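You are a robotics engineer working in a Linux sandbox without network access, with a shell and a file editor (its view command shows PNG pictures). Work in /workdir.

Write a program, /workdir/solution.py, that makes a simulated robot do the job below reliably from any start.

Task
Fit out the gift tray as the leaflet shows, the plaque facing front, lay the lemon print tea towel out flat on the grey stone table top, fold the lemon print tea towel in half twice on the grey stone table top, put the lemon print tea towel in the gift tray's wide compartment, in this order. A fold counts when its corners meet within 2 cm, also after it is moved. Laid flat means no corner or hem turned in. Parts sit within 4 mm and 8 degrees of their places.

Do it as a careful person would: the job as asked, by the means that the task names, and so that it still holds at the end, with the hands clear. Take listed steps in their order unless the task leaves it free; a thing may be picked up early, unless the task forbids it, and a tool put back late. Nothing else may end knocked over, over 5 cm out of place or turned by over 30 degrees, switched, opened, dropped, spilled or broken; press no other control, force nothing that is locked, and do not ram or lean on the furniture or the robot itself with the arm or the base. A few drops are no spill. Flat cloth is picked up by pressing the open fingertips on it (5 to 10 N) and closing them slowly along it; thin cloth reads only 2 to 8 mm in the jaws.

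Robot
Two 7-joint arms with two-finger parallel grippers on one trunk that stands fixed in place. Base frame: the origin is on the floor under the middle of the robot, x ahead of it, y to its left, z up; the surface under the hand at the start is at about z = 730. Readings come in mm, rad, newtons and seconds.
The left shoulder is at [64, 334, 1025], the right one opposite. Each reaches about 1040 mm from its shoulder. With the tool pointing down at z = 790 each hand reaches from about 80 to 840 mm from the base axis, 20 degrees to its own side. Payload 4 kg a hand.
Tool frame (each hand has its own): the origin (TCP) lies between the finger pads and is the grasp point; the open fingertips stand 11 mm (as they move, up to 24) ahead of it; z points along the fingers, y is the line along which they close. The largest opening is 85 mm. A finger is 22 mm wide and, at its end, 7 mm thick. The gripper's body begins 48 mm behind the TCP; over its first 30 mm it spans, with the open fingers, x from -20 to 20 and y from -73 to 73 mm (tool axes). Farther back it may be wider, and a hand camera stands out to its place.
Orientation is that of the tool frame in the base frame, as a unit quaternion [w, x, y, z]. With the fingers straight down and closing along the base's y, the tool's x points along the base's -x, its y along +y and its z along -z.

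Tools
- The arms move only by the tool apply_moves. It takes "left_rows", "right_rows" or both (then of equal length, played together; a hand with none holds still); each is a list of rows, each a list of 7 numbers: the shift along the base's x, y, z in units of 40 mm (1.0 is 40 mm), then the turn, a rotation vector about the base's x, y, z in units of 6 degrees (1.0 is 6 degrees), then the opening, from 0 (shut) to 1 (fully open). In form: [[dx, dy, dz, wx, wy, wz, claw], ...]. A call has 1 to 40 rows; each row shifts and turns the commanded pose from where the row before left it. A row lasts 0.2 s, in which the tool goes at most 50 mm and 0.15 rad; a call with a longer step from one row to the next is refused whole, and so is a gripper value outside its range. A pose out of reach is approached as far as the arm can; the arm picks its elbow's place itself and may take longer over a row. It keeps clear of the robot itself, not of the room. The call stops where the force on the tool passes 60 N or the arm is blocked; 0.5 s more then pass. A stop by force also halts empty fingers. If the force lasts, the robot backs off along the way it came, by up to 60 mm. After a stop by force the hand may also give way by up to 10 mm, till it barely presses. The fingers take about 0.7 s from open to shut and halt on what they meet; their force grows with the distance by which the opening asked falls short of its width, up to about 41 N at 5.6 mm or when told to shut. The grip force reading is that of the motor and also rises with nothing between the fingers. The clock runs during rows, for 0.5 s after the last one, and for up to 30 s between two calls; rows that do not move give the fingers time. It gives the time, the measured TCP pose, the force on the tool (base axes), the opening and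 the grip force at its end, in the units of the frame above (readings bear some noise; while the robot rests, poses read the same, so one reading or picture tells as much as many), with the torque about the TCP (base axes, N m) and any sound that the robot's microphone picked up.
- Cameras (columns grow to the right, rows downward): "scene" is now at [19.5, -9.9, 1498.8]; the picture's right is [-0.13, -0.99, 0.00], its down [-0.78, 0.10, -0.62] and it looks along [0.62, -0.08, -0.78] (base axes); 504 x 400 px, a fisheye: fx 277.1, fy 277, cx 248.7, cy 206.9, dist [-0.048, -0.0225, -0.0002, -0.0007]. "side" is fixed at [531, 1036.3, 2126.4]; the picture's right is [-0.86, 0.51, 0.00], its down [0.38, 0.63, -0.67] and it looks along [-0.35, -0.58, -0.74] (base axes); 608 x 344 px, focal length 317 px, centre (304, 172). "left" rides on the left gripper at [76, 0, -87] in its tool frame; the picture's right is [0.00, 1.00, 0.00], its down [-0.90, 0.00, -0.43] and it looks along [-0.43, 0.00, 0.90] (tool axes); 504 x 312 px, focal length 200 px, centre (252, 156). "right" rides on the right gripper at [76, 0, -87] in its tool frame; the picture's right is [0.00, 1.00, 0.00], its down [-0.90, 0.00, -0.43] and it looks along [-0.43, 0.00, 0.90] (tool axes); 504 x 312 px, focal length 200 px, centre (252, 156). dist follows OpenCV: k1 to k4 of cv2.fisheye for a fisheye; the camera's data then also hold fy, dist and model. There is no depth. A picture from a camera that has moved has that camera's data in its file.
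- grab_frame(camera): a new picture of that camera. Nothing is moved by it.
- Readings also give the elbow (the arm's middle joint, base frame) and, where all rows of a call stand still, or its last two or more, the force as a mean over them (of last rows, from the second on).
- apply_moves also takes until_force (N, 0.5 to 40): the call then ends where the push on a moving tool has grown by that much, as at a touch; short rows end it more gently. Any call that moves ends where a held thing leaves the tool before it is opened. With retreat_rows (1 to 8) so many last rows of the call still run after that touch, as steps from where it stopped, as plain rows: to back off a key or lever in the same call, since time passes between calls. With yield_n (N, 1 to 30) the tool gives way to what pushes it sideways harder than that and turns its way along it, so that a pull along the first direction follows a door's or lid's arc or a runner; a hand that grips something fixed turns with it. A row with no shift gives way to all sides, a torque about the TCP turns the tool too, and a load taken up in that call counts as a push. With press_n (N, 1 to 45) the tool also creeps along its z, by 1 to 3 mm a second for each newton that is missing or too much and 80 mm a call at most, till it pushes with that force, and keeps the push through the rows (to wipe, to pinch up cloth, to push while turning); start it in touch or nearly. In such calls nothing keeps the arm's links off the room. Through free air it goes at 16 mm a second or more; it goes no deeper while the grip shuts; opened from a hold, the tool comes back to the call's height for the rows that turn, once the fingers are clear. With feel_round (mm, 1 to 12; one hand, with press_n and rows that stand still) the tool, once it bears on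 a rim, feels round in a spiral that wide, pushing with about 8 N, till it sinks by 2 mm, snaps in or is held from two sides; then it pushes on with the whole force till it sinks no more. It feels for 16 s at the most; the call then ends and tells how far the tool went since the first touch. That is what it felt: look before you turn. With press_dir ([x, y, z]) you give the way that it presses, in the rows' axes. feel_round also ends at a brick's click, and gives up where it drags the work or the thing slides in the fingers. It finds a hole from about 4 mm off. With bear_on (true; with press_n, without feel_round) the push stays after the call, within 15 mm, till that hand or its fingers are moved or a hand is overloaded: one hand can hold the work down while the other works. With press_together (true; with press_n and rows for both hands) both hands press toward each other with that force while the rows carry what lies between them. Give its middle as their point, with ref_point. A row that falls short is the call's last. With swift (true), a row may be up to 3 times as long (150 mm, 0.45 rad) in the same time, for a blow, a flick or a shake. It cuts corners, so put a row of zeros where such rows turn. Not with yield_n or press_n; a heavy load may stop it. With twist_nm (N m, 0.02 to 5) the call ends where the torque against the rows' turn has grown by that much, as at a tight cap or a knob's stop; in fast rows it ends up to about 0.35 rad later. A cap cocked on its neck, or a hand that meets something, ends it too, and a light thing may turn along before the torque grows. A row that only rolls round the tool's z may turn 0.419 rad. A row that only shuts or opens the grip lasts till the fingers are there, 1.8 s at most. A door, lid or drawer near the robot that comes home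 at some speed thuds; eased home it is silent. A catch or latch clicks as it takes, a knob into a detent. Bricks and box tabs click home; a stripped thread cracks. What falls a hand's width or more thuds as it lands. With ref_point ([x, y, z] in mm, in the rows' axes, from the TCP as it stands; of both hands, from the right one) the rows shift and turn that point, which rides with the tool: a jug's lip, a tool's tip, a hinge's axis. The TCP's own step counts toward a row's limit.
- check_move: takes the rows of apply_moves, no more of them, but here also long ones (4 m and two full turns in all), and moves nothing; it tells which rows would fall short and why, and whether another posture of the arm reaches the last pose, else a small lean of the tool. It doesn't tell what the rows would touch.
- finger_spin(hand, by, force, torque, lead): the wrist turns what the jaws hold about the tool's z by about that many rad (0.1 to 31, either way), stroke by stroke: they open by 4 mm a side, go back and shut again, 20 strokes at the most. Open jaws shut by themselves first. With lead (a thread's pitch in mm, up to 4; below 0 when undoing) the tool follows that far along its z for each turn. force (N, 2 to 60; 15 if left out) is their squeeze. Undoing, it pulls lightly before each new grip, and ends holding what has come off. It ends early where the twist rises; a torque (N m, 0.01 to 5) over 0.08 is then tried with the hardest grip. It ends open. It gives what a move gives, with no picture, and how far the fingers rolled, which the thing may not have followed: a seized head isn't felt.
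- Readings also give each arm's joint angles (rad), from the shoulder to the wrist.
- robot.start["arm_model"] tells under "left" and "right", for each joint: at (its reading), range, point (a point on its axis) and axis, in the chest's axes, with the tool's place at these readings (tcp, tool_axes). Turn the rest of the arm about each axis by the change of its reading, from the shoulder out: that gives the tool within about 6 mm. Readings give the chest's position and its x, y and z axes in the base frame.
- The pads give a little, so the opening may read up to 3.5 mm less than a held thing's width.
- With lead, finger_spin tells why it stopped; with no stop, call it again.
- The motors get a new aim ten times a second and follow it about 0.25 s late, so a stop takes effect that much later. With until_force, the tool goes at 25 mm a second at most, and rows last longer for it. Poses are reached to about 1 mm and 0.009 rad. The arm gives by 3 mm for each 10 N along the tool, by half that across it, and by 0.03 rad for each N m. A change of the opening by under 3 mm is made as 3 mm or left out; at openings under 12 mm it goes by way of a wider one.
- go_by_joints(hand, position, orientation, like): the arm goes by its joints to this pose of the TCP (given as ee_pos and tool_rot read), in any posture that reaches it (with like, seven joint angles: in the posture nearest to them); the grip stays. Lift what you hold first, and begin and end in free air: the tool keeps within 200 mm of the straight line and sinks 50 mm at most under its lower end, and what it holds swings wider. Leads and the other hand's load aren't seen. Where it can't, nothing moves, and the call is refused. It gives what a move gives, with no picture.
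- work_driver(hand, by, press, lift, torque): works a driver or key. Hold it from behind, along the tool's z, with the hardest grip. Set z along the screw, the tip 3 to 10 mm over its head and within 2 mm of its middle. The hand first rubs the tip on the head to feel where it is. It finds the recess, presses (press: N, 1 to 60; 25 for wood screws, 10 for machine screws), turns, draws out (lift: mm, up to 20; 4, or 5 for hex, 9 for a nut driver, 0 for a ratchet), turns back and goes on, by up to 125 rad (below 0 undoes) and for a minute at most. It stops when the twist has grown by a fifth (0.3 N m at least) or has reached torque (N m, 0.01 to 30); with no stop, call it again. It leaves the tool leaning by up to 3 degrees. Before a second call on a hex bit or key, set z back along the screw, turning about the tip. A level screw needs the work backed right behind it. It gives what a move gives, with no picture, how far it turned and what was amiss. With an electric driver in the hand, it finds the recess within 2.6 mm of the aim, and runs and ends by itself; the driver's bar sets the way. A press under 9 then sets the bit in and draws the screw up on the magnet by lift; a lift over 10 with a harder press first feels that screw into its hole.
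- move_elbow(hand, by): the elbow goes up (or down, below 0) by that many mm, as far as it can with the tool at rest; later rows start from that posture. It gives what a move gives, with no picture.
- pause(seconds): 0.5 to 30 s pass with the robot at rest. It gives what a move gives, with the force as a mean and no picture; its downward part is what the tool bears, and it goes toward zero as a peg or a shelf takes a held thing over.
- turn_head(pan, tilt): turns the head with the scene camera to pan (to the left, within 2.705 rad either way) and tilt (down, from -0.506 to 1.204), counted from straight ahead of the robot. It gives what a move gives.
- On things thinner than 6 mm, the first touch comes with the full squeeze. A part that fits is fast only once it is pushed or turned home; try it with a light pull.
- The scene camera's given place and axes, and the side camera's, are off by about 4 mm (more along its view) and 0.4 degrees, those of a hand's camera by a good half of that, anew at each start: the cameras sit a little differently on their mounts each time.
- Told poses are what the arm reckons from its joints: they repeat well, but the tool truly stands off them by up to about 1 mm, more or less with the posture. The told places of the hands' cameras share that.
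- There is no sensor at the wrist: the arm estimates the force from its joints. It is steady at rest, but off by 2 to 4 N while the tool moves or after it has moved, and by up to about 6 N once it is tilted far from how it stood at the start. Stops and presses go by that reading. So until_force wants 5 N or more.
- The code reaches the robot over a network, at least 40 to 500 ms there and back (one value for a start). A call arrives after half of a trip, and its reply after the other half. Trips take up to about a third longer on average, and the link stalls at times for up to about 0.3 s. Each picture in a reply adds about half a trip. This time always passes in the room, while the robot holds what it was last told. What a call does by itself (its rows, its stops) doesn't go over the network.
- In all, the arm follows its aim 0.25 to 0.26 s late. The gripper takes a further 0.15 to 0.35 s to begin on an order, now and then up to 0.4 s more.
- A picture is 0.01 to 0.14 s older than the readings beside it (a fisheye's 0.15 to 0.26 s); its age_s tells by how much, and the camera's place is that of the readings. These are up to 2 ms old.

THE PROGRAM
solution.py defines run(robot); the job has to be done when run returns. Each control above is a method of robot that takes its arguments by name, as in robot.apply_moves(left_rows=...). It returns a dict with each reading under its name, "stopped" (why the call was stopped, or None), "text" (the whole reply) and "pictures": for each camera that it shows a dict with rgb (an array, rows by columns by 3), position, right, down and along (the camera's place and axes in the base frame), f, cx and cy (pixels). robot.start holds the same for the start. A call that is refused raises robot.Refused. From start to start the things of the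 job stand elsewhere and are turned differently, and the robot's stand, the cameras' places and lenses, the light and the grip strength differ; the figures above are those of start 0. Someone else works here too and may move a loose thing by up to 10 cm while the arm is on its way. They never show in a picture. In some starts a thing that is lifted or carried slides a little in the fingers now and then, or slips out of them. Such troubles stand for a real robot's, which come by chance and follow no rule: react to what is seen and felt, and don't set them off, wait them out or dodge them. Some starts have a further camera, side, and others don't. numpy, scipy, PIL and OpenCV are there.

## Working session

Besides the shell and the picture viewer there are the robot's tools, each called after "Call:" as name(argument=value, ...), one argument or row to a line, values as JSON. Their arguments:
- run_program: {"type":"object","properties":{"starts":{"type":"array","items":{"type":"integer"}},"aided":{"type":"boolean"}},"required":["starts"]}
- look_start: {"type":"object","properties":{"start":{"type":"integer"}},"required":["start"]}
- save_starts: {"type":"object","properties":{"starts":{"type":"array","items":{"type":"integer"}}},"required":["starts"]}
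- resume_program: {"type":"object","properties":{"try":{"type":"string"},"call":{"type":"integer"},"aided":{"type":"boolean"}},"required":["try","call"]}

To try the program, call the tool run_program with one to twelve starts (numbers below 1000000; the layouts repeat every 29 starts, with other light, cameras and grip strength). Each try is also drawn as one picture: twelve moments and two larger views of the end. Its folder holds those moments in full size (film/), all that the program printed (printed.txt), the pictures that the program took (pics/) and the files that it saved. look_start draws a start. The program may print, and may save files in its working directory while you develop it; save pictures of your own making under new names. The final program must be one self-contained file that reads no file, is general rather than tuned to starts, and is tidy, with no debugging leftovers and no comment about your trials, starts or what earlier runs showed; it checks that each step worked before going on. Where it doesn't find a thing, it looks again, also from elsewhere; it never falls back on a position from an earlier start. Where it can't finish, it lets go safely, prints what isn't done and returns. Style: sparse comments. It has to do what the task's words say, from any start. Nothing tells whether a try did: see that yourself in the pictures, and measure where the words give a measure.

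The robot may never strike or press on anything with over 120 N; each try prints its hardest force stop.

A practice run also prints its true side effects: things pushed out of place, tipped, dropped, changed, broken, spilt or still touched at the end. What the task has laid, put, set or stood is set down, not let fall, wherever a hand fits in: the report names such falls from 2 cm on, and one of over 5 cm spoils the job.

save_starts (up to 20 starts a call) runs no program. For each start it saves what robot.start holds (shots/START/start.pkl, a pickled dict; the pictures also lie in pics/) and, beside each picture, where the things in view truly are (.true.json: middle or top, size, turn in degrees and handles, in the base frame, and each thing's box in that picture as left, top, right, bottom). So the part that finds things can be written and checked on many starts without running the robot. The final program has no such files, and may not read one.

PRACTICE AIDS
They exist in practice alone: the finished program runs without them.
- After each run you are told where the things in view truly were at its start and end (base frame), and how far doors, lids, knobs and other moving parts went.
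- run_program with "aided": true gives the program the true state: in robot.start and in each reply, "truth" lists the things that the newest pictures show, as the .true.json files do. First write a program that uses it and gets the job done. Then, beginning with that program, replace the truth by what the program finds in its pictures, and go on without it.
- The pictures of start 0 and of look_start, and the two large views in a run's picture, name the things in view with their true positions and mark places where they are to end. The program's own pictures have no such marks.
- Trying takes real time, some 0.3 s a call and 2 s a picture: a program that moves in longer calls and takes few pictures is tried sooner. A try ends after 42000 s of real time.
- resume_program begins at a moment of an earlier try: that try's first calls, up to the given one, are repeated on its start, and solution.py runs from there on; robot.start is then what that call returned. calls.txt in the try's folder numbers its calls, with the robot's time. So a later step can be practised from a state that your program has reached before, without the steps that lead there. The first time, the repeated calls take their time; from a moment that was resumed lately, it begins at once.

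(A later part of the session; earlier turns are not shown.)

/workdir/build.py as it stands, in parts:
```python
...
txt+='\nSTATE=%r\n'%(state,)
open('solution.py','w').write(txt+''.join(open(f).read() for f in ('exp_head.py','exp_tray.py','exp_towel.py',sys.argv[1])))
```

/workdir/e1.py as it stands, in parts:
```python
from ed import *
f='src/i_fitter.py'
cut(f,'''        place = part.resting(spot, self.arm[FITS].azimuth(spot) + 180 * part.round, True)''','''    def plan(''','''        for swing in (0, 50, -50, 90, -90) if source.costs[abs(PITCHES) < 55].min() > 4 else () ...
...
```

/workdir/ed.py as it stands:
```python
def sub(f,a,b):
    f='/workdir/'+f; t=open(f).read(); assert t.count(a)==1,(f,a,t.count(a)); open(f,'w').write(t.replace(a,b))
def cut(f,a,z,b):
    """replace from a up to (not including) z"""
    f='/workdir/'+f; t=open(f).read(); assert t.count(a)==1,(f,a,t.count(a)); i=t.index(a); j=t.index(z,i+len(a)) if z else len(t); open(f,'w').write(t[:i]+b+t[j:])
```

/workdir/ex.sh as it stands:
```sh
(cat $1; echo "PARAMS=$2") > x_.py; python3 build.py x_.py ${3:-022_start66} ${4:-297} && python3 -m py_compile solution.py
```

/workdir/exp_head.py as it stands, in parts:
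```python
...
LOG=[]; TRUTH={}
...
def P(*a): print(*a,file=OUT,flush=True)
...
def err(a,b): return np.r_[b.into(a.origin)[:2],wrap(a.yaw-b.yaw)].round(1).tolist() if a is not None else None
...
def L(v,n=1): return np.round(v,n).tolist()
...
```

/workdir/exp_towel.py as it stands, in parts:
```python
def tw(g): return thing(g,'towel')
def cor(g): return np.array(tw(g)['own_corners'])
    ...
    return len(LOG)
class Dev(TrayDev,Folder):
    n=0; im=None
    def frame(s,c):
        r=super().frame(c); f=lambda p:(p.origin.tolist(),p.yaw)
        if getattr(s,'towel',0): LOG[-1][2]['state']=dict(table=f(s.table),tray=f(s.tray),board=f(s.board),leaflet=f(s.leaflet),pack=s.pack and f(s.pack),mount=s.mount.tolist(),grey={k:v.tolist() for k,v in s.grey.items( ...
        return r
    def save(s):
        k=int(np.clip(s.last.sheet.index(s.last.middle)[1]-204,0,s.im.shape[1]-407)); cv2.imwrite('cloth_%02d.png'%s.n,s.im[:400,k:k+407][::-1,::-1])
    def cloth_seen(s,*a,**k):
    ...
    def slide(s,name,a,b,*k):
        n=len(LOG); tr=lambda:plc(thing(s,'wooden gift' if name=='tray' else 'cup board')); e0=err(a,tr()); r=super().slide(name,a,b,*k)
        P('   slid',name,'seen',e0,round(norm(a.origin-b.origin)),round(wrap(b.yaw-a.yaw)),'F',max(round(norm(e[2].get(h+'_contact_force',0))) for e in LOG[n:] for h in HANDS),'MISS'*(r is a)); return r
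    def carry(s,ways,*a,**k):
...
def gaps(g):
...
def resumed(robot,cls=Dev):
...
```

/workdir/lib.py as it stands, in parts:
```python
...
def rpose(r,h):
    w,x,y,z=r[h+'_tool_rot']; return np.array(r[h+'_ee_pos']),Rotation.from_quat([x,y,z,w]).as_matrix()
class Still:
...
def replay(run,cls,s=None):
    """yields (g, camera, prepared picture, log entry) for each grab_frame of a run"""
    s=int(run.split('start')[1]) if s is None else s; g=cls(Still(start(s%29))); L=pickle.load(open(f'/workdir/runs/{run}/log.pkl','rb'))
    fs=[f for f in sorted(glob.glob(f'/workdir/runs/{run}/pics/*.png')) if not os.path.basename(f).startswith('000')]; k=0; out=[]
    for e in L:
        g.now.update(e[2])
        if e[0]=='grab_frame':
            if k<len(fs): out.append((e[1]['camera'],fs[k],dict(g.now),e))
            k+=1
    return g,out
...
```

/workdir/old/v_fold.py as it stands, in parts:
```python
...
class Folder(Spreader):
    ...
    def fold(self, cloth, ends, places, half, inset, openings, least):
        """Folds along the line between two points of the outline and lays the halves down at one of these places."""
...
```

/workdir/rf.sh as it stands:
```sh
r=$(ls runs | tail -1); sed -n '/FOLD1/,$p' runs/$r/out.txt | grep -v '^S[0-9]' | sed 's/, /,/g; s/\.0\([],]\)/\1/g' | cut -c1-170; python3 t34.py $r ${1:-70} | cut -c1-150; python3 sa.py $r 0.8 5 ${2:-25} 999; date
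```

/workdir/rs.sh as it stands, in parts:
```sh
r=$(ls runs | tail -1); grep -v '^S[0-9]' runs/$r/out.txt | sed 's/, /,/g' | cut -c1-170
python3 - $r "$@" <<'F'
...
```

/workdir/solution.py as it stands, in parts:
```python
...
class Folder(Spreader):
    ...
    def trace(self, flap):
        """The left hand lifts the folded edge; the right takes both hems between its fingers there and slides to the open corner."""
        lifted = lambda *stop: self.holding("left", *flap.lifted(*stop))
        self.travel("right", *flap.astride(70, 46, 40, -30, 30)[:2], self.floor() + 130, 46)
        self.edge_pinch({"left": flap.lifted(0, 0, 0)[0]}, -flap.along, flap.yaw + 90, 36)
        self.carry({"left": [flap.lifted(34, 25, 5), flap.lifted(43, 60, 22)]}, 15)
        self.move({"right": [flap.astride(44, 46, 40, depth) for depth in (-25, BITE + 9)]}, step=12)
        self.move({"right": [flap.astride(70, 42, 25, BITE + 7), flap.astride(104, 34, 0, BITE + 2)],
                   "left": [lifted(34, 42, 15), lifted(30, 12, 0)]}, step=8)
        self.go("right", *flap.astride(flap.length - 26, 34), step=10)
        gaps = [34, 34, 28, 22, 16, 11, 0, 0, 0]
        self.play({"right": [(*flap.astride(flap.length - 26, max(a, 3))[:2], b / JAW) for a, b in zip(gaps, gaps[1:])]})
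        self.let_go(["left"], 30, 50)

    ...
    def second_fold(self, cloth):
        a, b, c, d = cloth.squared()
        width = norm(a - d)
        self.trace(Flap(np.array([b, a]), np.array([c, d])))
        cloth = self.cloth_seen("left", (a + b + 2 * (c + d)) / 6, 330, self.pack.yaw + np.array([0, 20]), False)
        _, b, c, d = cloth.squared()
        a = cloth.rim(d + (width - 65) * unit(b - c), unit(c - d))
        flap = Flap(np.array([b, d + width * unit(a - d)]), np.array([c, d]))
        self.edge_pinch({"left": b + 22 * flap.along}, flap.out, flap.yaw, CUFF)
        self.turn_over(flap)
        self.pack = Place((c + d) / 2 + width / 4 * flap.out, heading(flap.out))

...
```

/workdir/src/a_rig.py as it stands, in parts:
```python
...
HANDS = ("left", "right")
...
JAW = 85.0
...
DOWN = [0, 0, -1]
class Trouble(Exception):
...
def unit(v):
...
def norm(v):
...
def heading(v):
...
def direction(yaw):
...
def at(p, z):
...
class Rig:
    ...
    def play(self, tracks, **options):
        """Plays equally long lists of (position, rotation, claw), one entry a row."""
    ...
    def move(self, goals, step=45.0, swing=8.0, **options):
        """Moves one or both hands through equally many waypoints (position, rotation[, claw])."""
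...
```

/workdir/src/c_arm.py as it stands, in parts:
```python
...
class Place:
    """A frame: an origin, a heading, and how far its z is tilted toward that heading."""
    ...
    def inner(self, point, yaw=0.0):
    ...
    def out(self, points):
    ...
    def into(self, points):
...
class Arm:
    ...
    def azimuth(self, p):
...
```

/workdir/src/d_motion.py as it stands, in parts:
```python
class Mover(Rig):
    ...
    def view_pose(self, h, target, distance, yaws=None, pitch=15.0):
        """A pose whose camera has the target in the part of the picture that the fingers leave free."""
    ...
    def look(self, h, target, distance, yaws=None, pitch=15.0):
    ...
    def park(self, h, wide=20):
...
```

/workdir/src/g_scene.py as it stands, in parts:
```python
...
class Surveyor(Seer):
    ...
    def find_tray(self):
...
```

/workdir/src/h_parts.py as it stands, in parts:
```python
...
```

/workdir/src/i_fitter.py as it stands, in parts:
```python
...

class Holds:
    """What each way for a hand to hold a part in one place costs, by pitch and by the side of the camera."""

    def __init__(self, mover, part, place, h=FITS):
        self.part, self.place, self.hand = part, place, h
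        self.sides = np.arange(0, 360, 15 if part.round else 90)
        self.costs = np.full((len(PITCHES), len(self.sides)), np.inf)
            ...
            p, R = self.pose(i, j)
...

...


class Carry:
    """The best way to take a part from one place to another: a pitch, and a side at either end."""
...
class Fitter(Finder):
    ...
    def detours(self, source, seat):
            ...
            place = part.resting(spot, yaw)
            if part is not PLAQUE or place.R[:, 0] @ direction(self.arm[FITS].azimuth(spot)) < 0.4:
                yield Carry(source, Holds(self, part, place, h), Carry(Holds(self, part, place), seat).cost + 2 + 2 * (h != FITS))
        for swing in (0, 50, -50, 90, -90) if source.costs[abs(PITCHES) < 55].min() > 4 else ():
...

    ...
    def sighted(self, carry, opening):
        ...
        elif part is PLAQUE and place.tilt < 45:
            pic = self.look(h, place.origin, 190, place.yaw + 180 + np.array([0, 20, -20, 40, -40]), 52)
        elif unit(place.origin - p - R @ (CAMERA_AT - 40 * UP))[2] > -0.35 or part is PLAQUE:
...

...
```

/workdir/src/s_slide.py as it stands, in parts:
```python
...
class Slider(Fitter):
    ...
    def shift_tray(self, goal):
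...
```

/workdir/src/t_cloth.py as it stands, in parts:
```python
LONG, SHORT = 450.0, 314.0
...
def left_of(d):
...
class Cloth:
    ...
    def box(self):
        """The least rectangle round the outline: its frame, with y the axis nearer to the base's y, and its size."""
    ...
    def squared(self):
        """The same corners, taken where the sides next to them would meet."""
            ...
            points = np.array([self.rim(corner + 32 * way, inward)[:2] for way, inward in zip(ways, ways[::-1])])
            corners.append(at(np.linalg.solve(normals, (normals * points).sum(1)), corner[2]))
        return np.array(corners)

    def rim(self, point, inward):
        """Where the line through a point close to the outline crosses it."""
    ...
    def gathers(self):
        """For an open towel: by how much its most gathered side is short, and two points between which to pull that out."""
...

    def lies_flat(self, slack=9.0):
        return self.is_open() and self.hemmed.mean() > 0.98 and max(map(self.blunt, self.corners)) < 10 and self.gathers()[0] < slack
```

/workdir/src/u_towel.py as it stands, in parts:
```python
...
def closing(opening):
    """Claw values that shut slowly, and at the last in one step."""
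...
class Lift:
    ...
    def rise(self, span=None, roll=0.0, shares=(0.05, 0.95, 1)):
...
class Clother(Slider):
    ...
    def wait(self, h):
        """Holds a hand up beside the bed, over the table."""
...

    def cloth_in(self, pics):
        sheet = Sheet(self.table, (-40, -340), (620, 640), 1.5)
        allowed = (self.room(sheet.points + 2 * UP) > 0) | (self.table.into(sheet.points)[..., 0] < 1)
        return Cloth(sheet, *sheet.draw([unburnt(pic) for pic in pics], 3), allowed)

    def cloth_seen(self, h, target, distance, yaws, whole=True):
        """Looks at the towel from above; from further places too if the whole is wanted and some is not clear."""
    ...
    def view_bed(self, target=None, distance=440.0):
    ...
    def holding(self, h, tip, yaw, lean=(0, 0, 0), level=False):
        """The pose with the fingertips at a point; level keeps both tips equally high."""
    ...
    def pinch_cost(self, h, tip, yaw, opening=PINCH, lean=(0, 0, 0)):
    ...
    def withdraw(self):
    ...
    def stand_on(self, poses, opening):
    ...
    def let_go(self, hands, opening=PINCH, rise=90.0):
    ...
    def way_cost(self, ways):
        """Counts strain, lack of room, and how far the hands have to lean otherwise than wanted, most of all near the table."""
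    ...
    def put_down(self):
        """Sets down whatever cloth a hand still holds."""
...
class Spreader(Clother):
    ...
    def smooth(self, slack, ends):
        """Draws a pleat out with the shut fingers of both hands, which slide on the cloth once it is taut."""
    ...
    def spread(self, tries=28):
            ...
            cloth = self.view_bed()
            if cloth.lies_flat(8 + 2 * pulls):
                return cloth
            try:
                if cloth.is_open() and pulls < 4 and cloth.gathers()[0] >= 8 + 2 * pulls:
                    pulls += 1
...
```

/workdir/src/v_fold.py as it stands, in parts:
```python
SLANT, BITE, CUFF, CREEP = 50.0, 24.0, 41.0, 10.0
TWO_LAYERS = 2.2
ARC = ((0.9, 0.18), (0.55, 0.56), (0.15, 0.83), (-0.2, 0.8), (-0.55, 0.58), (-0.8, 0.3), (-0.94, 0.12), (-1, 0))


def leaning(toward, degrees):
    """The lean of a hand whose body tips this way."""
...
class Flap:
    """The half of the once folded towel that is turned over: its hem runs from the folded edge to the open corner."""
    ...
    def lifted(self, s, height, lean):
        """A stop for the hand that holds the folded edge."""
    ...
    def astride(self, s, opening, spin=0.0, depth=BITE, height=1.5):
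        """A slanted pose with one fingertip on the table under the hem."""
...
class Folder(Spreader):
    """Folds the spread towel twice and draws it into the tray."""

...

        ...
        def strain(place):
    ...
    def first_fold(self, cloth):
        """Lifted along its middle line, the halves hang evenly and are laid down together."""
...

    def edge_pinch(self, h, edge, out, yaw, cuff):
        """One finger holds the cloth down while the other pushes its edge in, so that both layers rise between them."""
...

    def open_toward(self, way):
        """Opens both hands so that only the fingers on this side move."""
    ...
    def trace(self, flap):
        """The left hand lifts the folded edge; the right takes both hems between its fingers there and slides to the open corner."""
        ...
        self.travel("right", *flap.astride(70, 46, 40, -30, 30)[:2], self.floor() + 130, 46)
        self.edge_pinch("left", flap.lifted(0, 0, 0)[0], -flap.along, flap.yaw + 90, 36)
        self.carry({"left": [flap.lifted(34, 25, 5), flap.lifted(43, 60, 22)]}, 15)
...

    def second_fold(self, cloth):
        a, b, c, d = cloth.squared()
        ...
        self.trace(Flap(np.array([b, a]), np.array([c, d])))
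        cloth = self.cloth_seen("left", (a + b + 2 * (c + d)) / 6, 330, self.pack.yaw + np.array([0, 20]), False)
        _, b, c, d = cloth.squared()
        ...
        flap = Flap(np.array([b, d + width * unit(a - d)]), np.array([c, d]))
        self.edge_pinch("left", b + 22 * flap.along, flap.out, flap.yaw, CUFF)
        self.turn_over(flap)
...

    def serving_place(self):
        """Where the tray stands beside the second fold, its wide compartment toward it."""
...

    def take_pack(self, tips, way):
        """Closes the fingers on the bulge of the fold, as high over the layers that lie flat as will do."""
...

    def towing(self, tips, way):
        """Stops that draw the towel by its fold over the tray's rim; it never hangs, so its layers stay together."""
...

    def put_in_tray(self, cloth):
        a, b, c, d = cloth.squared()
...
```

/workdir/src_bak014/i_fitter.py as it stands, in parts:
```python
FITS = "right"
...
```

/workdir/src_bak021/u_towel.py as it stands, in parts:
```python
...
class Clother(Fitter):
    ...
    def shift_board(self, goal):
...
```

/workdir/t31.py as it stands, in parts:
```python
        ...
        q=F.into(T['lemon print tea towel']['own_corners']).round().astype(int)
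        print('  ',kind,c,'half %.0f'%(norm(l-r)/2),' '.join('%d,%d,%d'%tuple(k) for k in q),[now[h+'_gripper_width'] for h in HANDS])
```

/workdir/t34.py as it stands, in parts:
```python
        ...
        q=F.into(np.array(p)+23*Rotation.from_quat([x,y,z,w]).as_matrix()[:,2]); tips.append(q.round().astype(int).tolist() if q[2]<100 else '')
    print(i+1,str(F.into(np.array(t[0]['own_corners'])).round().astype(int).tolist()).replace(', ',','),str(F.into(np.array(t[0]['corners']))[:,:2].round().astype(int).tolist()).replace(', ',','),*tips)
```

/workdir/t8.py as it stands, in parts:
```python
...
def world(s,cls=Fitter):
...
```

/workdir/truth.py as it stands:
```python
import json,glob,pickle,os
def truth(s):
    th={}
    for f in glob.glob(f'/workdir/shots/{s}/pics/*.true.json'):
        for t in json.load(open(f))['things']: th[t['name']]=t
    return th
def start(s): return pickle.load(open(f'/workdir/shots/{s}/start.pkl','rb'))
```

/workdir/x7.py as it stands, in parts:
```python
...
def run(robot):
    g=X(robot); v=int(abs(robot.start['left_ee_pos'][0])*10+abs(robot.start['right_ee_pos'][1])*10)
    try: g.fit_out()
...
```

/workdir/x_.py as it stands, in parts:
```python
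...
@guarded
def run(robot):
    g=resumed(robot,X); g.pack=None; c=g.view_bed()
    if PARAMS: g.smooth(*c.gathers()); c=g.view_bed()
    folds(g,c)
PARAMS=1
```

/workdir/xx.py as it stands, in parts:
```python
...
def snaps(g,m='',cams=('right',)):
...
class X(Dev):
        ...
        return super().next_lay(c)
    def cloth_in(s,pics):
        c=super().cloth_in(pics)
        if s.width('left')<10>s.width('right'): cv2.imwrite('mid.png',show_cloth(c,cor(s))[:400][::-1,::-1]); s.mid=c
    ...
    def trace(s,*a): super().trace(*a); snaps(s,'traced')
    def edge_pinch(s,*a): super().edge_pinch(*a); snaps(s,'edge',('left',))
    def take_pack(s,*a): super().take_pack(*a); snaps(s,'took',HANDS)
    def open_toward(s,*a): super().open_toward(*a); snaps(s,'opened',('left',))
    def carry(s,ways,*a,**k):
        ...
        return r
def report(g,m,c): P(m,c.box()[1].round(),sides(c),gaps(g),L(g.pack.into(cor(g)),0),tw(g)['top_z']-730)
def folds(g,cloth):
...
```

```bash
cd /workdir && cat src/h_parts.py; for s in 129 135 138; do echo "== $s"; sed '/^TOWEL/q' runs/035_start$s/out.txt | sed 's/, /,/g' | cut -c1-140 | grep -v '^    \(see\|down\|seated True\)' | head -14; done
```

```text
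FITS = "right"
SLIDE, SPIN, FREE = (0, 1), (0, 1, 5), (0, 1, 2, 3, 4, 5)


def ranked(scored):
    return sorted(scored, key=lambda pair: -pair[1])


def lathe(*profile):
    """Pieces (corner points, coloured) of a turned body, from rows of (height, radius, coloured above)."""
    circles = [(np.array([at(r * direction(a), z) for a in range(0, 360, 15)]), shown) for z, r, shown in profile]
    return [(np.vstack([a, b]), shown) for (a, shown), (b, _) in zip(circles, circles[1:])]


def painted(canvas, pic, corner, place, pieces):
    """Draws convex pieces, the nearest last, on a cut-out of a picture that is three times enlarged."""
    canvas, eye = canvas.copy(), place.into(pic["position"])[2]
    uv = (project(pic, place.out([points for points, _ in pieces])) - corner) * 3 + 1
    for k in np.argsort([-abs(points[:, 2].mean() - eye) for points, _ in pieces]):
        cv2.fillConvexPoly(canvas, cv2.convexHull(np.round(16 * uv[k].clip(-3000, 3000)).astype(np.int32)), pieces[k][1], shift=4)
    return canvas


def plaque_print():
    """Spots on the plaque's face and their colours: a lemon, leaves and a word within a dark border."""
    y, z = grid_of(np.arange(-29, 29.5), np.arange(-16, 29.5)).T
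    colours = np.tile([1.0, 0.95, 0.85], (len(y), 1))
    green, yellow = (0.2, 0.45, 0.15), (1.0, 0.85, 0.15)
    for a, b, wide, high, colour in ((-11.5, 7.5, 4, 7, green), (-9.5, 24, 6, 4, green), (9.5, 17, 5, 6, green),
                                     (3.3, 9.5, 7.5, 11.5, yellow), (0, -10, 19, 3, (0.7, 0.68, 0.68))):
        colours[np.hypot((y - a) / wide, (z - b) / high) < 1] = colour
    colours[np.maximum(abs(y), z) == 28] = (0.2, 0.2, 0.4)
    colours = ndimage.gaussian_filter(colours.reshape(59, -1, 3), (0.8, 1.3, 0)).reshape(-1, 3)
    return np.c_[0 * y + 2, y, z], colours - colours.mean(0)


class Part:
    """A thing that goes into the tray. Its frame is at its middle, with z up and a plate's face toward x."""

    enough = 0.77
    patches = [(False, (0, 0, 24)), (False, (0, 0, 10)), (True, (0, 0, 0)), (True, (0, 0, -11))]

    def __init__(self, name, colour, half, pieces, grip, seat, seat_yaw=0, lying=90, sunk=(8, INSERT_TOP)):
        self.name, self.colour, self.half, self.pieces = name, colour, np.array(half, float), pieces
        self.grip, self.seat, self.seat_yaw, self.lying = grip * UP, at(seat, sunk[0] + half[2]), seat_yaw, lying
        self.round, self.depth = half[0] == half[1], sunk[1] - sunk[0]
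        self.corners = grid_of(*[(-1, 1)] * 3) * self.half

    def resting(self, ground, yaw, lying=False):
        return Place(ground + min(self.half[0], 19.3) * UP, yaw, self.lying) if lying else Place(ground + self.half[2] * UP, yaw)

    def lies_flat(self, place):
        return not self.round and abs(place.R[2, 0]) > 0.95

    def solid(self, place):
        if self.round and place.tilt < 10:
            return post(place.origin, self.half[0], self.half[2])
        return box(place, -self.half, self.half)

    def across(self, side):
        return 2 * self.half[0 if side % 180 else 1]

    def likeness(self, pic):
        if self.colour not in pic:
            pic[self.colour] = likeness(pic["colour"], self.colour) * pic["free"]
        return pic[self.colour]

    def judge(self, pic, near, tray):
        """A score, up to 1, for how well the part at a place close to this one explains the picture."""
        uv = project(pic, near.out(self.corners + 10 * np.sign(self.corners)))
        size = pic["free"].shape[::-1]
        low, high = np.clip(uv.min(0), 0, size).astype(int), np.clip(uv.max(0), 0, size).astype(int)
        if (high - low).min() < 4:
            return lambda place: 0.0
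        seen, free = (image[low[1]:high[1], low[0]:high[0]] for image in (self.likeness(pic), pic["free"]))
        blank = np.zeros(3 * np.array(seen.shape), np.float32)
        if self.round:
            blank = painted(blank, pic, low, tray.inner(at(self.seat, INSERT_TOP)), RING) * seen.repeat(3, 0).repeat(3, 1)
        seen = cv2.GaussianBlur(seen - blank[1::3, 1::3], (0, 0), 0.9)

        def score(place):
            drawn = cv2.resize(painted(blank, pic, low, place, self.pieces) - blank, seen.shape[::-1], interpolation=cv2.INTER_AREA)
            in_view = ramp(abs(drawn * free).sum() / (abs(drawn).sum() + 1), -0.6, 0.7)
            drawn = cv2.GaussianBlur(drawn * free, (0, 0), 0.9)
            return in_view * (drawn * seen).sum() / np.sqrt(((drawn ** 2).sum() + 1) * ((seen ** 2).sum() + 1))
        return score


class Plaque(Part):
    enough = 0.64
    patches = [(lying, (2, 3.3, 9.5)) for lying in (False, True)]
    spots, colours = plaque_print()

    def judge(self, pic, near, tray):
        def score(place):
            eye = unit(place.into(pic["position"]))
            uv = project(pic, place.out(self.spots)).astype(np.float32)[None]
            free = cv2.remap(pic["free"], uv, None, cv2.INTER_NEAREST)[0] > 0
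            if eye[0] < 0.2 or free.mean() < 0.6:
                return 0.0
            seen = cv2.remap(pic["colour"], uv, None, cv2.INTER_LINEAR)[0, free]
            return float(unit((seen - seen.mean(0)).ravel()) @ unit(self.colours[free].ravel()))
        return score


RING = lathe((0, RING_RADIUS + 2, 1), (0, 14, 0), (0.1, 14, 0))
CUP = lathe((-26, 13, 1), (-14, 15, 1), (3, 18.5, 0), (19, 19.6, 1), (26, 20.3, 1)) + lathe((26, 17.3, 0), (26, 17.3, 0))
LEMON = lathe((-25, 15, 1), (-13, 16, 1), (-5, 18.7, 1), (3, 19.5, 1), (11, 17.7, 1), (18, 13, 1), (24, 5, 1))
SLAT = [(grid_of((-3, 3), (-133, 133), (-23, 23)), 1)]
DIVIDER = Part("divider", "brown", (3, 133, 23), SLAT, 8, GROOVES, sunk=(TRAY_FLOOR, TRAY_TOP))
PLAQUE = Plaque("plaque", "yellow", (2, 30, 30), [], 18, SLOT, -90, lying=-90)
CANDLE = Part("candle", "orange", (19.5, 19.5, 25), LEMON, 6, RINGS["orange"])
CUPS = [Part(colour + " cup", colour, (20.3, 20.3, 26), CUP, 14, RINGS[colour], lying=79) for colour in ("green", "yellow", "blue")]
PARTS = [DIVIDER, PLAQUE, CANDLE] + CUPS


class Finder(Surveyor):
    """Finds the parts, standing or lying."""

    def __init__(self, robot):
        super().__init__(robot)
        self.places = {}

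    def note(self, part, place):
        self.places[part], self.solids[part.name] = place, [part.solid(place)]

    def seat(self, part):
        return self.tray.inner(part.seat, part.seat_yaw)

    def rest(self, part, p, yaw=0.0, lying=False):
        """Where a part over p would rest."""
        seat = self.seat(part).origin
        if norm(at(p, seat[2]) - seat) < 9 and not lying:
            return Place(at(p, seat[2]), yaw)
        board, tray = (place.into(at(p, 0))[:2] for place in (self.board, self.tray))
        if all(abs(tray) < (142, 130)):
            top = INSERT_TOP if tray[0] > 58 else TRAY_FLOOR
        else:
            top = BOARD_TOP * all(abs(board) < BOARD_HALF + 7 * (not lying))
        return part.resting(at(p, self.floor() + top), yaw, lying)

    def fitted(self, pics, part, place, freedom=None):
        """The place near this one that explains the pictures best, and its score."""
        judges = [part.judge(pic, place, self.tray) for pic in pics]
        freedom = freedom or (SLIDE if part.round and place.tilt < 10 else SPIN)
        axes = (np.eye(6) * np.repeat([1, 57 / part.half.max()], 3))[list(freedom)]
        misfit = lambda x: -np.mean([judge(place.moved(x @ axes)) for judge in judges])
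        start = min(grid_of(*[range(-6, 7, 3)] * 2) @ np.eye(2, len(axes)), key=misfit)
        simplex = start + 2.5 * np.eye(len(axes) + 1, len(axes))
        best = minimize(misfit, start, method="Nelder-Mead", options=dict(initial_simplex=simplex, xatol=0.08, fatol=1, maxfev=60 * len(axes)))
        return place.moved(best.x @ axes), -best.fun

    def guesses(self, pic, part):
        """Places at which the part would give the patches of its colour."""
        on_table = box(self.table, (0, -TABLE_HALF, 0), (640, TABLE_HALF + 20, 99))(on_level(pic, pixels(pic), self.floor() + 25)) < 0
        mask = (part.likeness(pic) > 0.4) & on_table
        if part not in CUPS:
            mask = opened(mask, 1 + (part is CANDLE))
        for blob in blobs(near(mask, 2), 60):
            outline = cv2.convexHull(pixels(pic)[blob & mask].astype(np.float32))[:, 0]
            spot = on_level(pic, outline.mean(0), self.floor() + 25)
            for lying, patch in part.patches:
                spots = on_level(pic, outline, self.rest(part, spot, 0, lying).out(patch)[2])
                middle, sides, yaw = cv2.minAreaRect(spots[:, :2].astype(np.float32))
                yaws = [yaw + 90 * (sides[0] > sides[1])] if part is DIVIDER else range(0, 360, 360 if part.round and not lying else 20)
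                if max(sides) > 0.45 * part.half.max():
                    places = [self.rest(part, middle, yaw, lying) for yaw in yaws]
                    yield [place.moved(np.r_[at(-place.R @ patch, 0), 0, 0, 0]) for place in places]

    def sightings(self, pic, part):
        """Places at which the part may rest, with their scores, the likeliest first. The towel's lemons resemble a lying yellow cup."""
        found = []
        for places in self.guesses(pic, part):
            judge = part.judge(pic, places[0], self.tray)
            found.append(ranked((place, judge(place)) for place in places)[0])
        found = [self.fitted([pic], part, place) for place, _ in ranked(found)[:10]]
        return ranked((place, score - 0.15 * (part is CUPS[1] and place.tilt > 45)) for place, score in found)

    def take_stock(self, pic, parts):
        for part in parts:
            for place, score in self.sightings(pic, part)[:1] if part.round else ():
                if score > part.enough:
                    self.note(part, place)

    def peer(self, part, place, eye):
        """From two slanting close looks, the place of a part that may lean or lie on something, and its score."""
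        facing = part is PLAQUE and place.tilt < 45
        middle = place.yaw + 180 if facing else self.arm[FITS].azimuth(place.origin)
        swings = np.array([70, 50, 90, 30, 110, 10, -20]) / (1 + facing)
        pics = [self.look(FITS, place.origin, 210, middle + side * swings, 52 if facing else 30) for side in (-1, 1)]
        turned = [place.R]
        if part is not PLAQUE:
            turned += [Place(UP, place.yaw + yaw, tilt).R for tilt in range(0, 181, 20) for yaw in range(0, 360, 30 if part.round else 360)]
        found, ray = [], (eye - place.origin) / (eye - place.origin)[2]
        for rise in range(-16, 49, 8):
            places = [Place(place.origin + rise * ray, 0, R=R) for R in turned]
            judges = [part.judge(pic, places[0], self.tray) for pic in pics]
            found += ranked((each, sum(judge(each) for judge in judges)) for each in places)[:2]
        place, score = ranked(self.fitted(pics, part, each, FREE) for each, _ in ranked(found)[:5])[0]
        yaws = [place.yaw, place.yaw + 180, heading(place.R[:, 2]), heading(-place.R[:, 2])]
        rests = [self.rest(part, place.origin, yaw, place.tilt > 45) for yaw in yaws]
        return ranked([(place, score - 0.03)] + [self.fitted(pics, part, each) for each in rests])[0]

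    def suspects(self, part, last):
        """Where the part may be, each with the place it was seen from: near its last place first, then all over the table."""
        if part is PLAQUE:
            yield self.places[part], self.places[part].origin + UP
        u, v, _ = np.clip(self.table.into(last), [170, -380, 0], [380, 420, 0])
        for spot in ((v, u), (330, 200), (60, 200), (-200, 200), (-400, 200), (480, 250), (150, 420), (-150, 420)):
            with suppress(Trouble):
                pic = self.overview(*spot, 80 * ramp(spot[0], -400, 0))
                yield from [(place, pic["position"]) for place, score in self.sightings(pic, part)[:3] if score > 0.68 * part.enough]

    def locate(self, part, last):
        tried = []
        for place, eye in self.suspects(part, last):
            if all(norm(place.origin - spot) > 20 for spot in tried):
                tried.append(place.origin)
                with suppress(Trouble):
                    place, score = self.peer(part, place, eye)
                    if score > part.enough:
                        return self.note(part, place)
        raise Lost(f"the {part.name} is not to be seen")

    def confirmed(self, pic, part, place, within=9.0):
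        """The place of a part as a close picture shows it, None if it isn't about there."""
        found, score = self.fitted([pic], part, place)
        return found if score > 0.77 * part.enough and norm(found.origin - place.origin) < within else None

    def centred(self, pic, place):
        """The standing divider, shifted along its length till it lies between the ends of its top edge."""
        ends = np.array([[0, 1, 0], [0, -1, 0]])
        offsets, clear = falls(pic, -pic["colour"][..., 1], place.out((ends + UP) * DIVIDER.half), ends @ place.R.T, 9)
        return place.inner(offsets @ ends / 2) if clear.all() else place
== 129
divider r cost 0.0 0 w6 seat c27
plaque r cost 2.8 -40 w4 bench0 c48
plaque r cost 0.0 0 w4 seat c62
    TROUBLE iew of [ 503. -386.  766.] for the right hand c62 [262.0,-378.0,118.0] 14.0
    peer 0.35 [-272.8,-108.4,57.4] tilt1/13
    peer 0.39 [34.0,17.2,292.0] tilt1/90
    peer 0.33 [59.8,-271.7,-9.9] tilt1/6
    peer 0.28 [0.9,-281.5,42.1]
    peer 0.39 [34.0,261.7,103.2] tilt1/90
TRAY FAILED the plaque is not to be seen
DONE t 246.6 real 493
TOWEL
== 135
divider r cost 0.3 -10 w6 seat c24
plaque r cost 0.5 -30 w4 seat c50
candle r cost 0.2 -20 w39 seat c71
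green cup r cost 3.1 50 w41 bench0 c95
green cup r cost 0.0 -10 w41 seat c109
yellow cup r cost 0.0 0 w41 seat c131
stock ['blue cup']
blue cup r cost 2.4 30 w41 bench0 c153
    unconfirmed 0.00 [-3.5,-6.0,0.0] true [142.7,324.2,14.7] tilt0/79
    TROUBLE blue cup is not where it was c155 [-1.0,-16.0,103.0] 85.1
    peer 0.46 [145.4,645.8,14.7] tilt0/79
    peer 0.97 [-0.5,0.3,0.0]
blue cup r cost 0.0 0 w41 seat c171
  ! 180 ['stopped in row 6 (right hand): the held thing left the tool; the commanded pose is now the measured one']
== 138
divider r cost 0.0 0 w6 seat c26
plaque r cost 0.2 -20 w4 seat c49
  ! 61 ['stopped in row 16 (right hand): the held thing left the tool; the commanded pose is now the measured one']
    TROUBLE ing slips out of the fingers c61 [322.0,-132.0,149.0] 0.0
    peer 0.29 [93.1,356.9,17.8] tilt90/12
    peer 0.47 [246.0,99.2,-39.1] tilt90/12
  ! 87 ['right hand out of reach,approached as far as the arm can: row 19 (row 19: joint 1,7 at its end (1 is at the shoulder); short by ']
  ! 90 ['right hand out of reach,approached as far as the arm can: row 2 (row 2: joint 1,7 at its end (1 is at the shoulder); short by 19']
  ! 93 ['right hand out of reach,approached as far as the arm can: row 2 (row 2: joint 1,7 at its end (1 is at the shoulder); short by 13']
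    peer 0.30 [88.7,192.4,92.2] tilt90/29
TRAY FAILED the plaque is not to be seen
DONE t 274.1 real 525
TOWEL
```

```bash
cd /workdir && python3 - <<'E'
from ed import *
f='src/i_fitter.py'
sub(f,'''            if part is not PLAQUE or place.R[:, 0] @ direction(self.arm[FITS].azimuth(spot)) < 0.4:
                yield Carry(''','''            with suppress(Trouble):
                if part is PLAQUE:
                    self.view_pose(FITS, *from_front(place))
                yield Carry(''')
sub(f,'pic = self.look(h, place.origin, 190, place.yaw + 180 + np.array([0, 20, -20, 40, -40]), 52)','pic = self.look(h, *from_front(place))')
sub(f,'\n\nclass Holds:','''

def from_front(place):
    """The target, distance, yaws and pitch of a look at a standing plate's face."""
    return place.origin, 190, place.yaw + 180 + np.array([0, 20, -20, 40, -40]), 52


class Holds:''')
f='src/u_towel.py'
sub(f,'def cloth_in(self, pics):','def cloth_in(self, pics, anywhere=False):')
sub(f,'(self.table.into(sheet.points)[..., 0] < 1)','(self.table.into(sheet.points)[..., 0] < 1) | anywhere')
sub(f,'cloth.lies_flat(8 + 2 * pulls)','cloth.lies_flat(10 + 3 * pulls)')
sub(f,'cloth.gathers()[0] >= 8 + 2 * pulls','cloth.gathers()[0] >= 10 + 3 * pulls')
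sub('src/t_cloth.py','np.linalg.solve(normals, (normals * points).sum(1))','np.linalg.pinv(normals) @ (normals * points).sum(1)')
sub('src/t_cloth.py','''    def lies_flat(self, slack=9.0):''','''    def is_oblong(self, size, slack):
        corners = self.squared()
        sides = np.linalg.norm(np.roll(corners, -1, 0) - corners, axis=1)
        return abs(sides - np.tile(size, 2)).max() < slack and abs(self.area / self.box()[1].prod() - 1) < 0.14

    def lies_flat(self, slack=9.0):''')
f='src/v_fold.py'
sub(f,'TWO_LAYERS = 2.2\n','TWO_LAYERS = 2.2\nHALVED, QUARTERED = (223, 316), (230, 157)\n')
cut(f,'    def second_fold(','''        cloth = self.cloth_seen("left"''','''    def folded(self, size, slack):
        cloth = self.view_bed(self.pack.origin, 380)
        if not cloth.is_oblong(size, slack):
            raise Trouble("the corners of the fold do not meet")
        return cloth

    def take_corner(self, slack):
        """Gives the corners that the once folded towel had when the right hand got both its layers."""
        for attempt in range(3):
            a, b, c, d = self.folded(HALVED, slack + 6 * attempt).squared()
            flap = Flap(np.array([b, a]), np.array([c, d]))
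            self.trace(flap)
            if self.width("right") > TWO_LAYERS:
                return a, b, c, d
            self.move({"right": [flap.astride(flap.length - 26, 26, 0, depth, z) for depth, z in ((BITE, 8), (-25, 8), (-25, 80))]}, step=8)
        raise Trouble("the fingers do not get both layers of the towel")

    def second_fold(self, slack):
        a, b, c, d = self.take_corner(slack)
        width = norm(a - d)
''')
sub(f,'''    def serving_place(self):
        """Where the tray stands beside the second fold, its wide compartment toward it."""
        return Place(self.pack.out([SHORT / 4 + 72, 0, 0]), self.pack.yaw - 3).inner([150, 0, 0])
''','''    def fold(self):
        """A fold that is not neat is spread out again."""
        for slack in (13, 13, 14, 15, 17, 20):
            try:
                self.first_fold(self.spread())
                self.second_fold(slack)
                return self.folded(QUARTERED, slack)
            except Lost:
                raise
            except Trouble:
                self.put_down()
        raise Trouble("the folds do not come out neat")


class Packer(Folder):
    """Draws the folded towel into the tray, for which the tray is slid up to it."""

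    def __init__(self, robot):
        super().__init__(robot)
        self.homes = []

    def clear_bed(self):
        self.homes = [(self.shift_tray, self.tray), (self.shift_board, self.board)]
        self.shift_board(self.table.inner([625, self.table.into(self.board.origin)[1], 0], -90))
''')
sub(f,'"""Folds the spread towel twice and draws it into the tray."""','"""Folds the spread towel twice."""')
cut(f,'    def put_in_tray(',None,'''    def tow(self, cloth):
        a, b, _, _ = cloth.squared()
        way, along = left_of(unit(a - b)), unit(b - a)
        tips = {h: cloth.rim(end, -way) - 26 * way for h, end in zip(HANDS, (b - 30 * along, a + 28 * along))}
        ways = self.towing(tips, way)
        if self.way_cost(ways) + sum(self.pinch_cost(h, tips[h] + 21 * way, heading(along), 42)[0] for h in HANDS) == np.inf:
            raise Trouble("the hands do not reach the tray together")
        self.take_pack(tips, way)
        self.carry(ways, 14)
        self.open_toward(-self.tray.R[:, 0])
        self.let_go(HANDS, 26)

    def is_stowed(self):
        self.withdraw()
        self.wait("left")
        cloth = self.cloth_in([self.find_tray()], True)
        spots = self.tray.into(cloth.sheet.points[cloth.mask])[:, :2]
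        return (abs(spots - (-46, 0)) < (103, 136)).all(1).mean() > 0.9

    def stow(self):
        for gap in (72, 85, 100):
            self.shift_tray(Place(self.pack.out([SHORT / 4 + gap, 0, 0]), self.pack.yaw - 3).inner([150, 0, 0]))
            cloth = self.folded(QUARTERED, 30)
            self.pack = cloth.box()[0].inner([0, 0, 0], -90)
            try:
                self.tow(cloth)
            except Trouble:
                self.let_go(HANDS, 30)
            if self.is_stowed():
                return
        raise Trouble("the towel does not lie in the wide compartment")

    def tidy(self):
        for shift, home in self.homes:
            shift(home)
        for h in HANDS:
            self.park(h, 30)
''')
open('/workdir/src/z_run.py','w').write('''

def run(robot):
    job = Packer(robot)
    steps = [("fit out the tray", job.fit_out), ("make room on the table", job.clear_bed), ("lay out and fold the towel", job.fold),
             ("put the towel in the tray", job.stow), ("slide the tray and the board back", job.tidy)]
    try:
        while steps:
            steps[0][1]()
            del steps[0]
    except (Trouble, robot.Refused) as trouble:
        print(f"Not done: {'; '.join(name for name, _ in steps)} ({trouble}).")
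        for step in (job.put_down, job.tidy) if job.homes else (job.clear_hands,) if job.table else ():
            with suppress(Trouble, robot.Refused):
                step()
''')
sub('exp_towel.py','TrayDev,Folder','TrayDev,Packer')
cut('xx.py','def report(',None,'''    def folded(s,size,slack):
        try: return super().folded(size,slack)
        finally: c=s.last; P('FOLD%d'%(1+(size==QUARTERED)),c.is_oblong(size,slack),sides(c),'%.2f'%(c.area/c.box()[1].prod()),gaps(s),L(s.pack.into(cor(s)),0) if size==QUARTERED and slack<30 else '',tw(s)['top_z']-730,'c=%d'%len(LOG))
    def is_stowed(s):
        t=s.tray; r=super().is_stowed(); P('TRAY',r,gaps(s),L(s.tray.into(cor(s)),0),tw(s)['top_z']-730,'moved',err(s.tray,t),'c=%d'%len(LOG)); return r
''')
E
sed -i 's/^(cat $1;/(cat xx.py $1;/' ex.sh
cat > x12.py <<'E'
@guarded
def run(robot):
    g=resumed(robot,X); g.pack=None; c=g.view_bed()
    if PARAMS: g.smooth(*c.gathers()); c=g.view_bed()
    g.first_fold(c); g.second_fold(20); g.folded(QUARTERED,25); g.stow()
E
./ex.sh x12.py 1 022_start66 276 && echo built; python3 t8.py | grep -v '^[0-9]* \. \. \. \. \. \.$' | cut -c1-60 | grep -v '^[0-9]* [^ ]* \. '
```

```text
built
1 . 3.1@-50>0.0@0 . . . .
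6 . 2.2@-20>0.0@0 . . . .
8 . 2.7@-40>0.0@0 . . . .
9 . 6.1@-20W . 3.3@-50>0.0@0 . .
10 . 6.2@30W . . L4.4@30>0.0@0 .
13 . 2.8@-40>0.0@0 . . . .
18 . 2.2@-20>0.0@0 3.0@-50>0.0@0 . . L4.4@30>0.0@0
23 . 2.4@-30>0.0@-10 . . . .
27 . 2.2@-20>0.0@0 . . L4.5@30>0.0@0 .
28 . 2.4@-30>0.0@0 . L10.0@-80ly>2.4@-30>0.0@0 . .
```

```bash
cd /workdir && grep -h '^plaque' runs/03[0-5]_start*/out.txt runs/02[5-9]_start*/out.txt | awk '{print $6,$7}' | sort | uniq -c; for d in runs/0[23]*_start*; do s=${d##*start}; s=${s%%_*}; if [ $((s%29)) = 9 -o $((s%29)) = 10 ]; then echo -n "$d "; grep -m1 -A3 '^plaque' $d/out.txt | tr -d '\n' | sed 's/  */ /g' | cut -c1-130; echo; fi; done
```

```text
      8 w4 bench0
     21 w4 seat
      1 w60 seat
runs/020_start10 
runs/021_start10 
runs/023_start96 plaque r cost 5.5 -20 w60 seat c58 see [0.6, -0.9, 0.0] ! 80 ['stopped in row 5 (right hand): it sank and bears again, or is held 

runs/023_start97 plaque r cost 5.8 -30 w60 seat c61 see [0.8, -0.2, 0.0] down True -0.6 [] seated True [2.0, -0.2, 0.0] 0

runs/034_start125 plaque r cost 4.0 -30 w4 bench0 c57 see [0.6, -0.6, 0.0]plaque r cost 1.6 -50 w4 seat c70 see [0.5, -0.7, 0.0]

runs/034_start126 plaque r cost 6.4 -30 w60 seat c62 see [-0.3, 0.0, 0.0] ! 84 ['stopped in row 5 (right hand): it sank and bears again, or is held 
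```

Call:
resume_program(
  try="022_start66",
  call=276,
  aided=true,
)

```text
start 66: the program ran to its end; ended at 802 s after 114 calls; force stops 0; side effects: none; picture: runs/048_start66/film.png
truly, at the start (base frame, mm): wooden gift tray middle [508.0, -489.0, 748.0], turned -85.0 degrees; tray divider middle [437.0, 225.0, 761.0], turned -87.0 degrees; blue gift cup middle [381.0, 287.0, 764.0], turned -87.0 degrees; yellow gift cup middle [433.0, 340.0, 764.0], turned -87.0 degrees; green gift cup middle [362.0, 355.0, 764.0], turned -169.0 degrees; citrus candle middle [491.0, 320.0, 764.0], turned -92.0 degrees; gift plaque middle [554.0, 319.0, 768.0], turned -87.0 degrees; lemon print tea towel middle [445.0, -79.0, 749.0], its own corners [[531.0, -48.0, 731.0], [384.0, 27.0, 731.0], [411.0, -221.0, 731.0], [568.0, -87.0, 736.0]], 30% lying open; grey stone table top top [663.0, -63.0, 730.0], turned 92.0 degrees; gift tray's wide compartment top [504.0, -444.0, 736.0], turned -85.0 degrees; cup board middle [433.0, 285.0, 740.0], turned -87.0 degrees
truly, at the end (base frame, mm): wooden gift tray middle [497.0, -288.0, 748.0], turned -80.0 degrees; tray divider middle [506.0, -342.0, 759.0], turned -80.0 degrees; blue gift cup middle [418.0, -405.0, 764.0], turned 135.0 degrees; yellow gift cup middle [475.0, -394.0, 764.0], turned -166.0 degrees; green gift cup middle [532.0, -384.0, 764.0], turned 19.0 degrees; citrus candle middle [590.0, -374.0, 765.0], turned 140.0 degrees; gift plaque middle [629.0, -366.0, 768.0], turned -80.0 degrees; lemon print tea towel middle [438.0, 19.0, 733.0], its own corners [[332.0, 78.0, 734.0], [322.0, 64.0, 739.0], [325.0, 81.0, 731.0], [323.0, 83.0, 734.0]], 27% lying open; grey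 stone table top top [663.0, -63.0, 730.0], turned 92.0 degrees; gift tray's wide compartment top [488.0, -242.0, 736.0], turned -80.0 degrees
```

```bash
cd /workdir && ./rf.sh 1 64
```

```text
FOLD1 True [226,317,228,319] 0.99 [5,5,311,315,315,318]  14.0 c=36
   edge c=44 [5,5,309,313,313,317] 13.2/41 46.0/0
   carried c=46 [4,4,313,316,316,318] 3.2/15 46.0/0
   traced c=53 [5,12,297,297,301,301] 30.0/0 2.8/42
   edge c=61 [4,11,296,296,298,298] 6.8/21 2.8/42
   carried c=67 [4,12,45,45,46,46] 6.4/20 2.4/42
   opened c=69 [4,12,45,45,46,47] 24.0/0 25.6/0
   held [36,32] s [20,206] 223 slid [[1,-8],[17,-3]]
FOLD2 True [233,161,225,163] 0.98 [3,9,10,13,14,15] [[-67,-101,4],[-61,-110,11],[-71,-109,1],[-73,-109,3]] 29.0 c=77
   slid tray seen [1.6,-0.1,-0] 211 6 F 5 
FOLD2 True [232,161,225,163] 0.98 [3,9,10,13,14,15]  29.0 c=94
            ~~~~~~~~~~~~~~~~~^^
  File "solution.py",line 2266,in is_stowed
    cloth = self.cloth_in([self.find_tray()],True)
TypeError: X.cloth_in() takes 2 positional arguments but 3 were given

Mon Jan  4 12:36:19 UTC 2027
```

View /workdir/v/b.png

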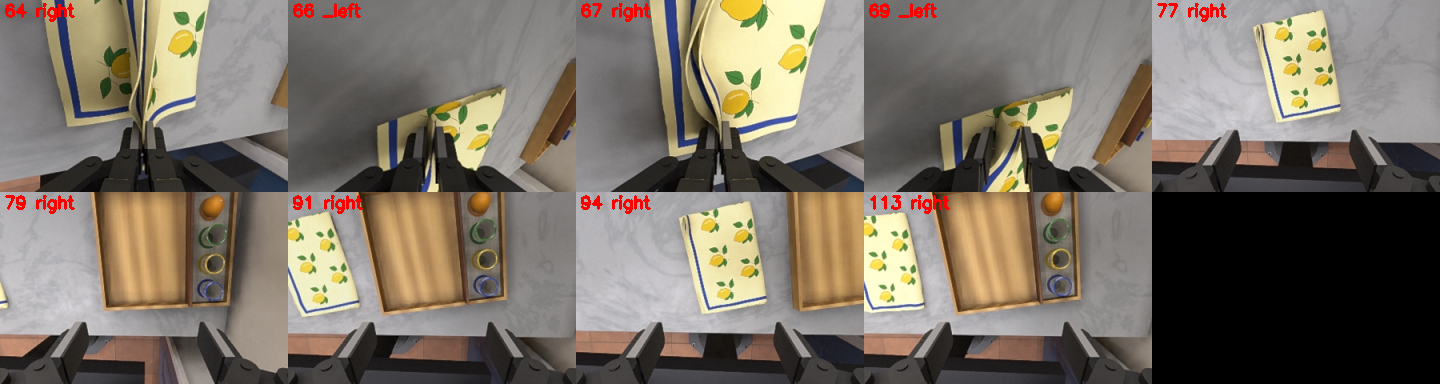

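```bash
cd /workdir && sed -i 's/def cloth_in(s,pics):/def cloth_in(s,*a):/; s/c=super().cloth_in(pics)/c=super().cloth_in(*a)/' xx.py; cat > t38.py <<'E'
"""t38.py RUN first last: fingertips in the tray's frame"""
from lib import *
Lg=pickle.load(open(f'runs/{sys.argv[1]}/log.pkl','rb')); a,b=map(int,sys.argv[2:4])
st=[e[2]['state'] for e in Lg[:a] if 'state' in e[2]][-1]; T=Place(*st['tray']); I=lambda v:str(np.round(v).astype(int).tolist()).replace(' ','')
for i in range(a-1,b):
    e=Lg[i][2]; t=[o for o in e.get('truth') or [] if 'towel' in o['name']]
    if Lg[i][0]=='grab_frame' and t: print(i+1,I(T.into(np.array(t[0]['own_corners']))),I(T.into(np.array(t[0]['corners']))))
    if 'left_ee_pos' not in e: continue
    o=[]
    for h in HANDS:
        w,x,y,z=e[h+'_tool_rot']; R=Rotation.from_quat([x,y,z,w]).as_matrix(); o+=[I(T.into(np.array(e[h+'_ee_pos'])+23*R[:,2])),e[h+'_gripper_width'],I(e[h+'_contact_force'][2])]
    print(i+1,*o)
E
python3 t38.py 048_start66 94 108; python3 t38.py 048_start66 113 113; python3 - <<'E'
import cv2
b=cv2.imread('/workdir/runs/048_start66/mid.png'); cv2.imwrite('/workdir/v/b.png',cv2.resize(b[150:370,260:480],None,fx=1.5,fy=1.5))
E
```

```text
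94 [[-366,-113,4],[-360,-122,11],[-370,-121,1],[-372,-122,3]] [[-372,-122,3],[-213,-113,3],[-233,111,3],[-388,100,3]]
95 [-613,159,300] 85.2 0 [-113,-109,110] 42.4 2
96 [-338,103,109] 42.4 1 [-113,-109,110] 42.4 2
97 [-230,83,35] 42.4 0 [-221,-90,36] 42.4 1
98 [-230,84,5] 42.4 2 [-221,-90,6] 42.4 1
99 [-248,82,7] 0.0 2 [-240,-91,8] 0.4 4
100 [-248,82,7] 0.0 2 [-222,-90,33] 41.6 1
101 [-230,83,34] 42.0 -1 [-222,-90,33] 41.6 1
102 [-230,84,5] 42.0 4 [-222,-89,5] 42.0 4
103 [-248,83,7] 0.0 4 [-239,-90,7] 1.6 7
104 [-248,83,7] 0.0 4 [-222,-90,32] 41.6 0
105 [-231,83,32] 42.4 1 [-222,-90,32] 41.6 0
106 [-230,84,4] 42.8 4 [-222,-90,4] 42.0 5
107 [-247,83,6] 0.8 4 [-240,-90,7] 2.0 8
108 [-247,83,7] 30.4 0 [-239,-90,7] 30.4 2
113 [[-391,-97,4],[-379,-109,9],[-395,-103,1],[-397,-105,4]] [[-397,-105,4],[-239,-114,2],[-228,109,1],[-383,118,3]]
```

View /workdir/v/b.png

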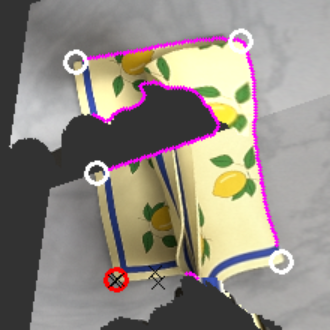

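```bash
cd /workdir && python3 - <<'E'
from ed import *
f='src/v_fold.py'
cut(f,'    def edge_pinch(','    def open_toward','''    def edge_pinch(self, edges, out, yaw, cuff, rolls=(3.1, 3.1)):
        """One finger holds the cloth down while the other, rolled down onto the table, pushes its edge in till all layers rise."""
        def pose(h, gap):
            return self.holding(h, edges[h] + (gap / 2 - cuff) * out, yaw, leaning(out, np.interp(-gap, (-cuff, -12), rolls)), True)
        self.stand_on({h: pose(h, cuff + 7) for h in edges}, cuff + 7)
        claws = closing(cuff + 7)
        poses = {h: [pose(h, max(claw * JAW, 6)) for claw in np.r_[claws[0], claws]] for h in edges}
        self.play({h: [(at(p, self.aim[h][0][2]), R, claw) for (p, R), claw in zip(poses[h], claws)] for h in edges}, press_n=8, press_dir=DOWN)

''')
sub(f,'"left", flap.lifted(0, 0, 0)[0],','{"left": flap.lifted(0, 0, 0)[0]},')
sub(f,'"left", b + 22 * flap.along,','{"left": b + 22 * flap.along},')
cut(f,'    def take_pack(','    def towing','')
cut(f,'        tips = {h: cloth.rim(end','        self.carry(ways, 14)','''        edges = {"right": cloth.rim(a + 30 * along, -way), "left": cloth.rim(b - 30 * along, -way)}
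        ways = self.towing({h: edge - 30 * way for h, edge in edges.items()}, way)
        if self.way_cost(ways) + sum(self.pinch_cost(h, edge - 14 * way, heading(along), 41)[0] for h, edge in edges.items()) == np.inf:
            raise Trouble("the hands do not reach the tray together")
        self.edge_pinch(edges, way, heading(along), 34, (7, 15))
''')
sub('xx.py',"snaps(s,'edge',('left',))\n    def take_pack(s,*a): super().take_pack(*a); snaps(s,'took',HANDS)","snaps(s,'edge',tuple(a[0]))")
E
cat > t36.py <<'E'
from t8 import *
g=world(8,Packer)
for y in (15,-100):
  P=Place([460,y,730],13); out=-P.R[:,1]
  for r in (7,15):
    for h,x in (('left',70),('right',-90)):
        p,R=g.holding(h,P.out([x,25,0]),13,leaning(out,r),True); print(y,r,h,round(g.arm[h].strain(p,R),2),(R[:,2]@P.R).round(2),end=' | ')
    print()
E
python3 t36.py; ./ex.sh x12.py 1 022_start66 276 && echo built
```

```text
15 7 left 0.0 [ 0.    0.12 -0.99] | 15 7 right 0.0 [ 0.    0.12 -0.99] | 
15 15 left 0.0 [-0.    0.26 -0.97] | 15 15 right 0.0 [-0.    0.26 -0.97] | 
-100 7 left 0.0 [ 0.    0.12 -0.99] | -100 7 right 0.0 [ 0.    0.12 -0.99] | 
-100 15 left 0.0 [-0.    0.26 -0.97] | -100 15 right 0.0 [-0.    0.26 -0.97] | 
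built
```

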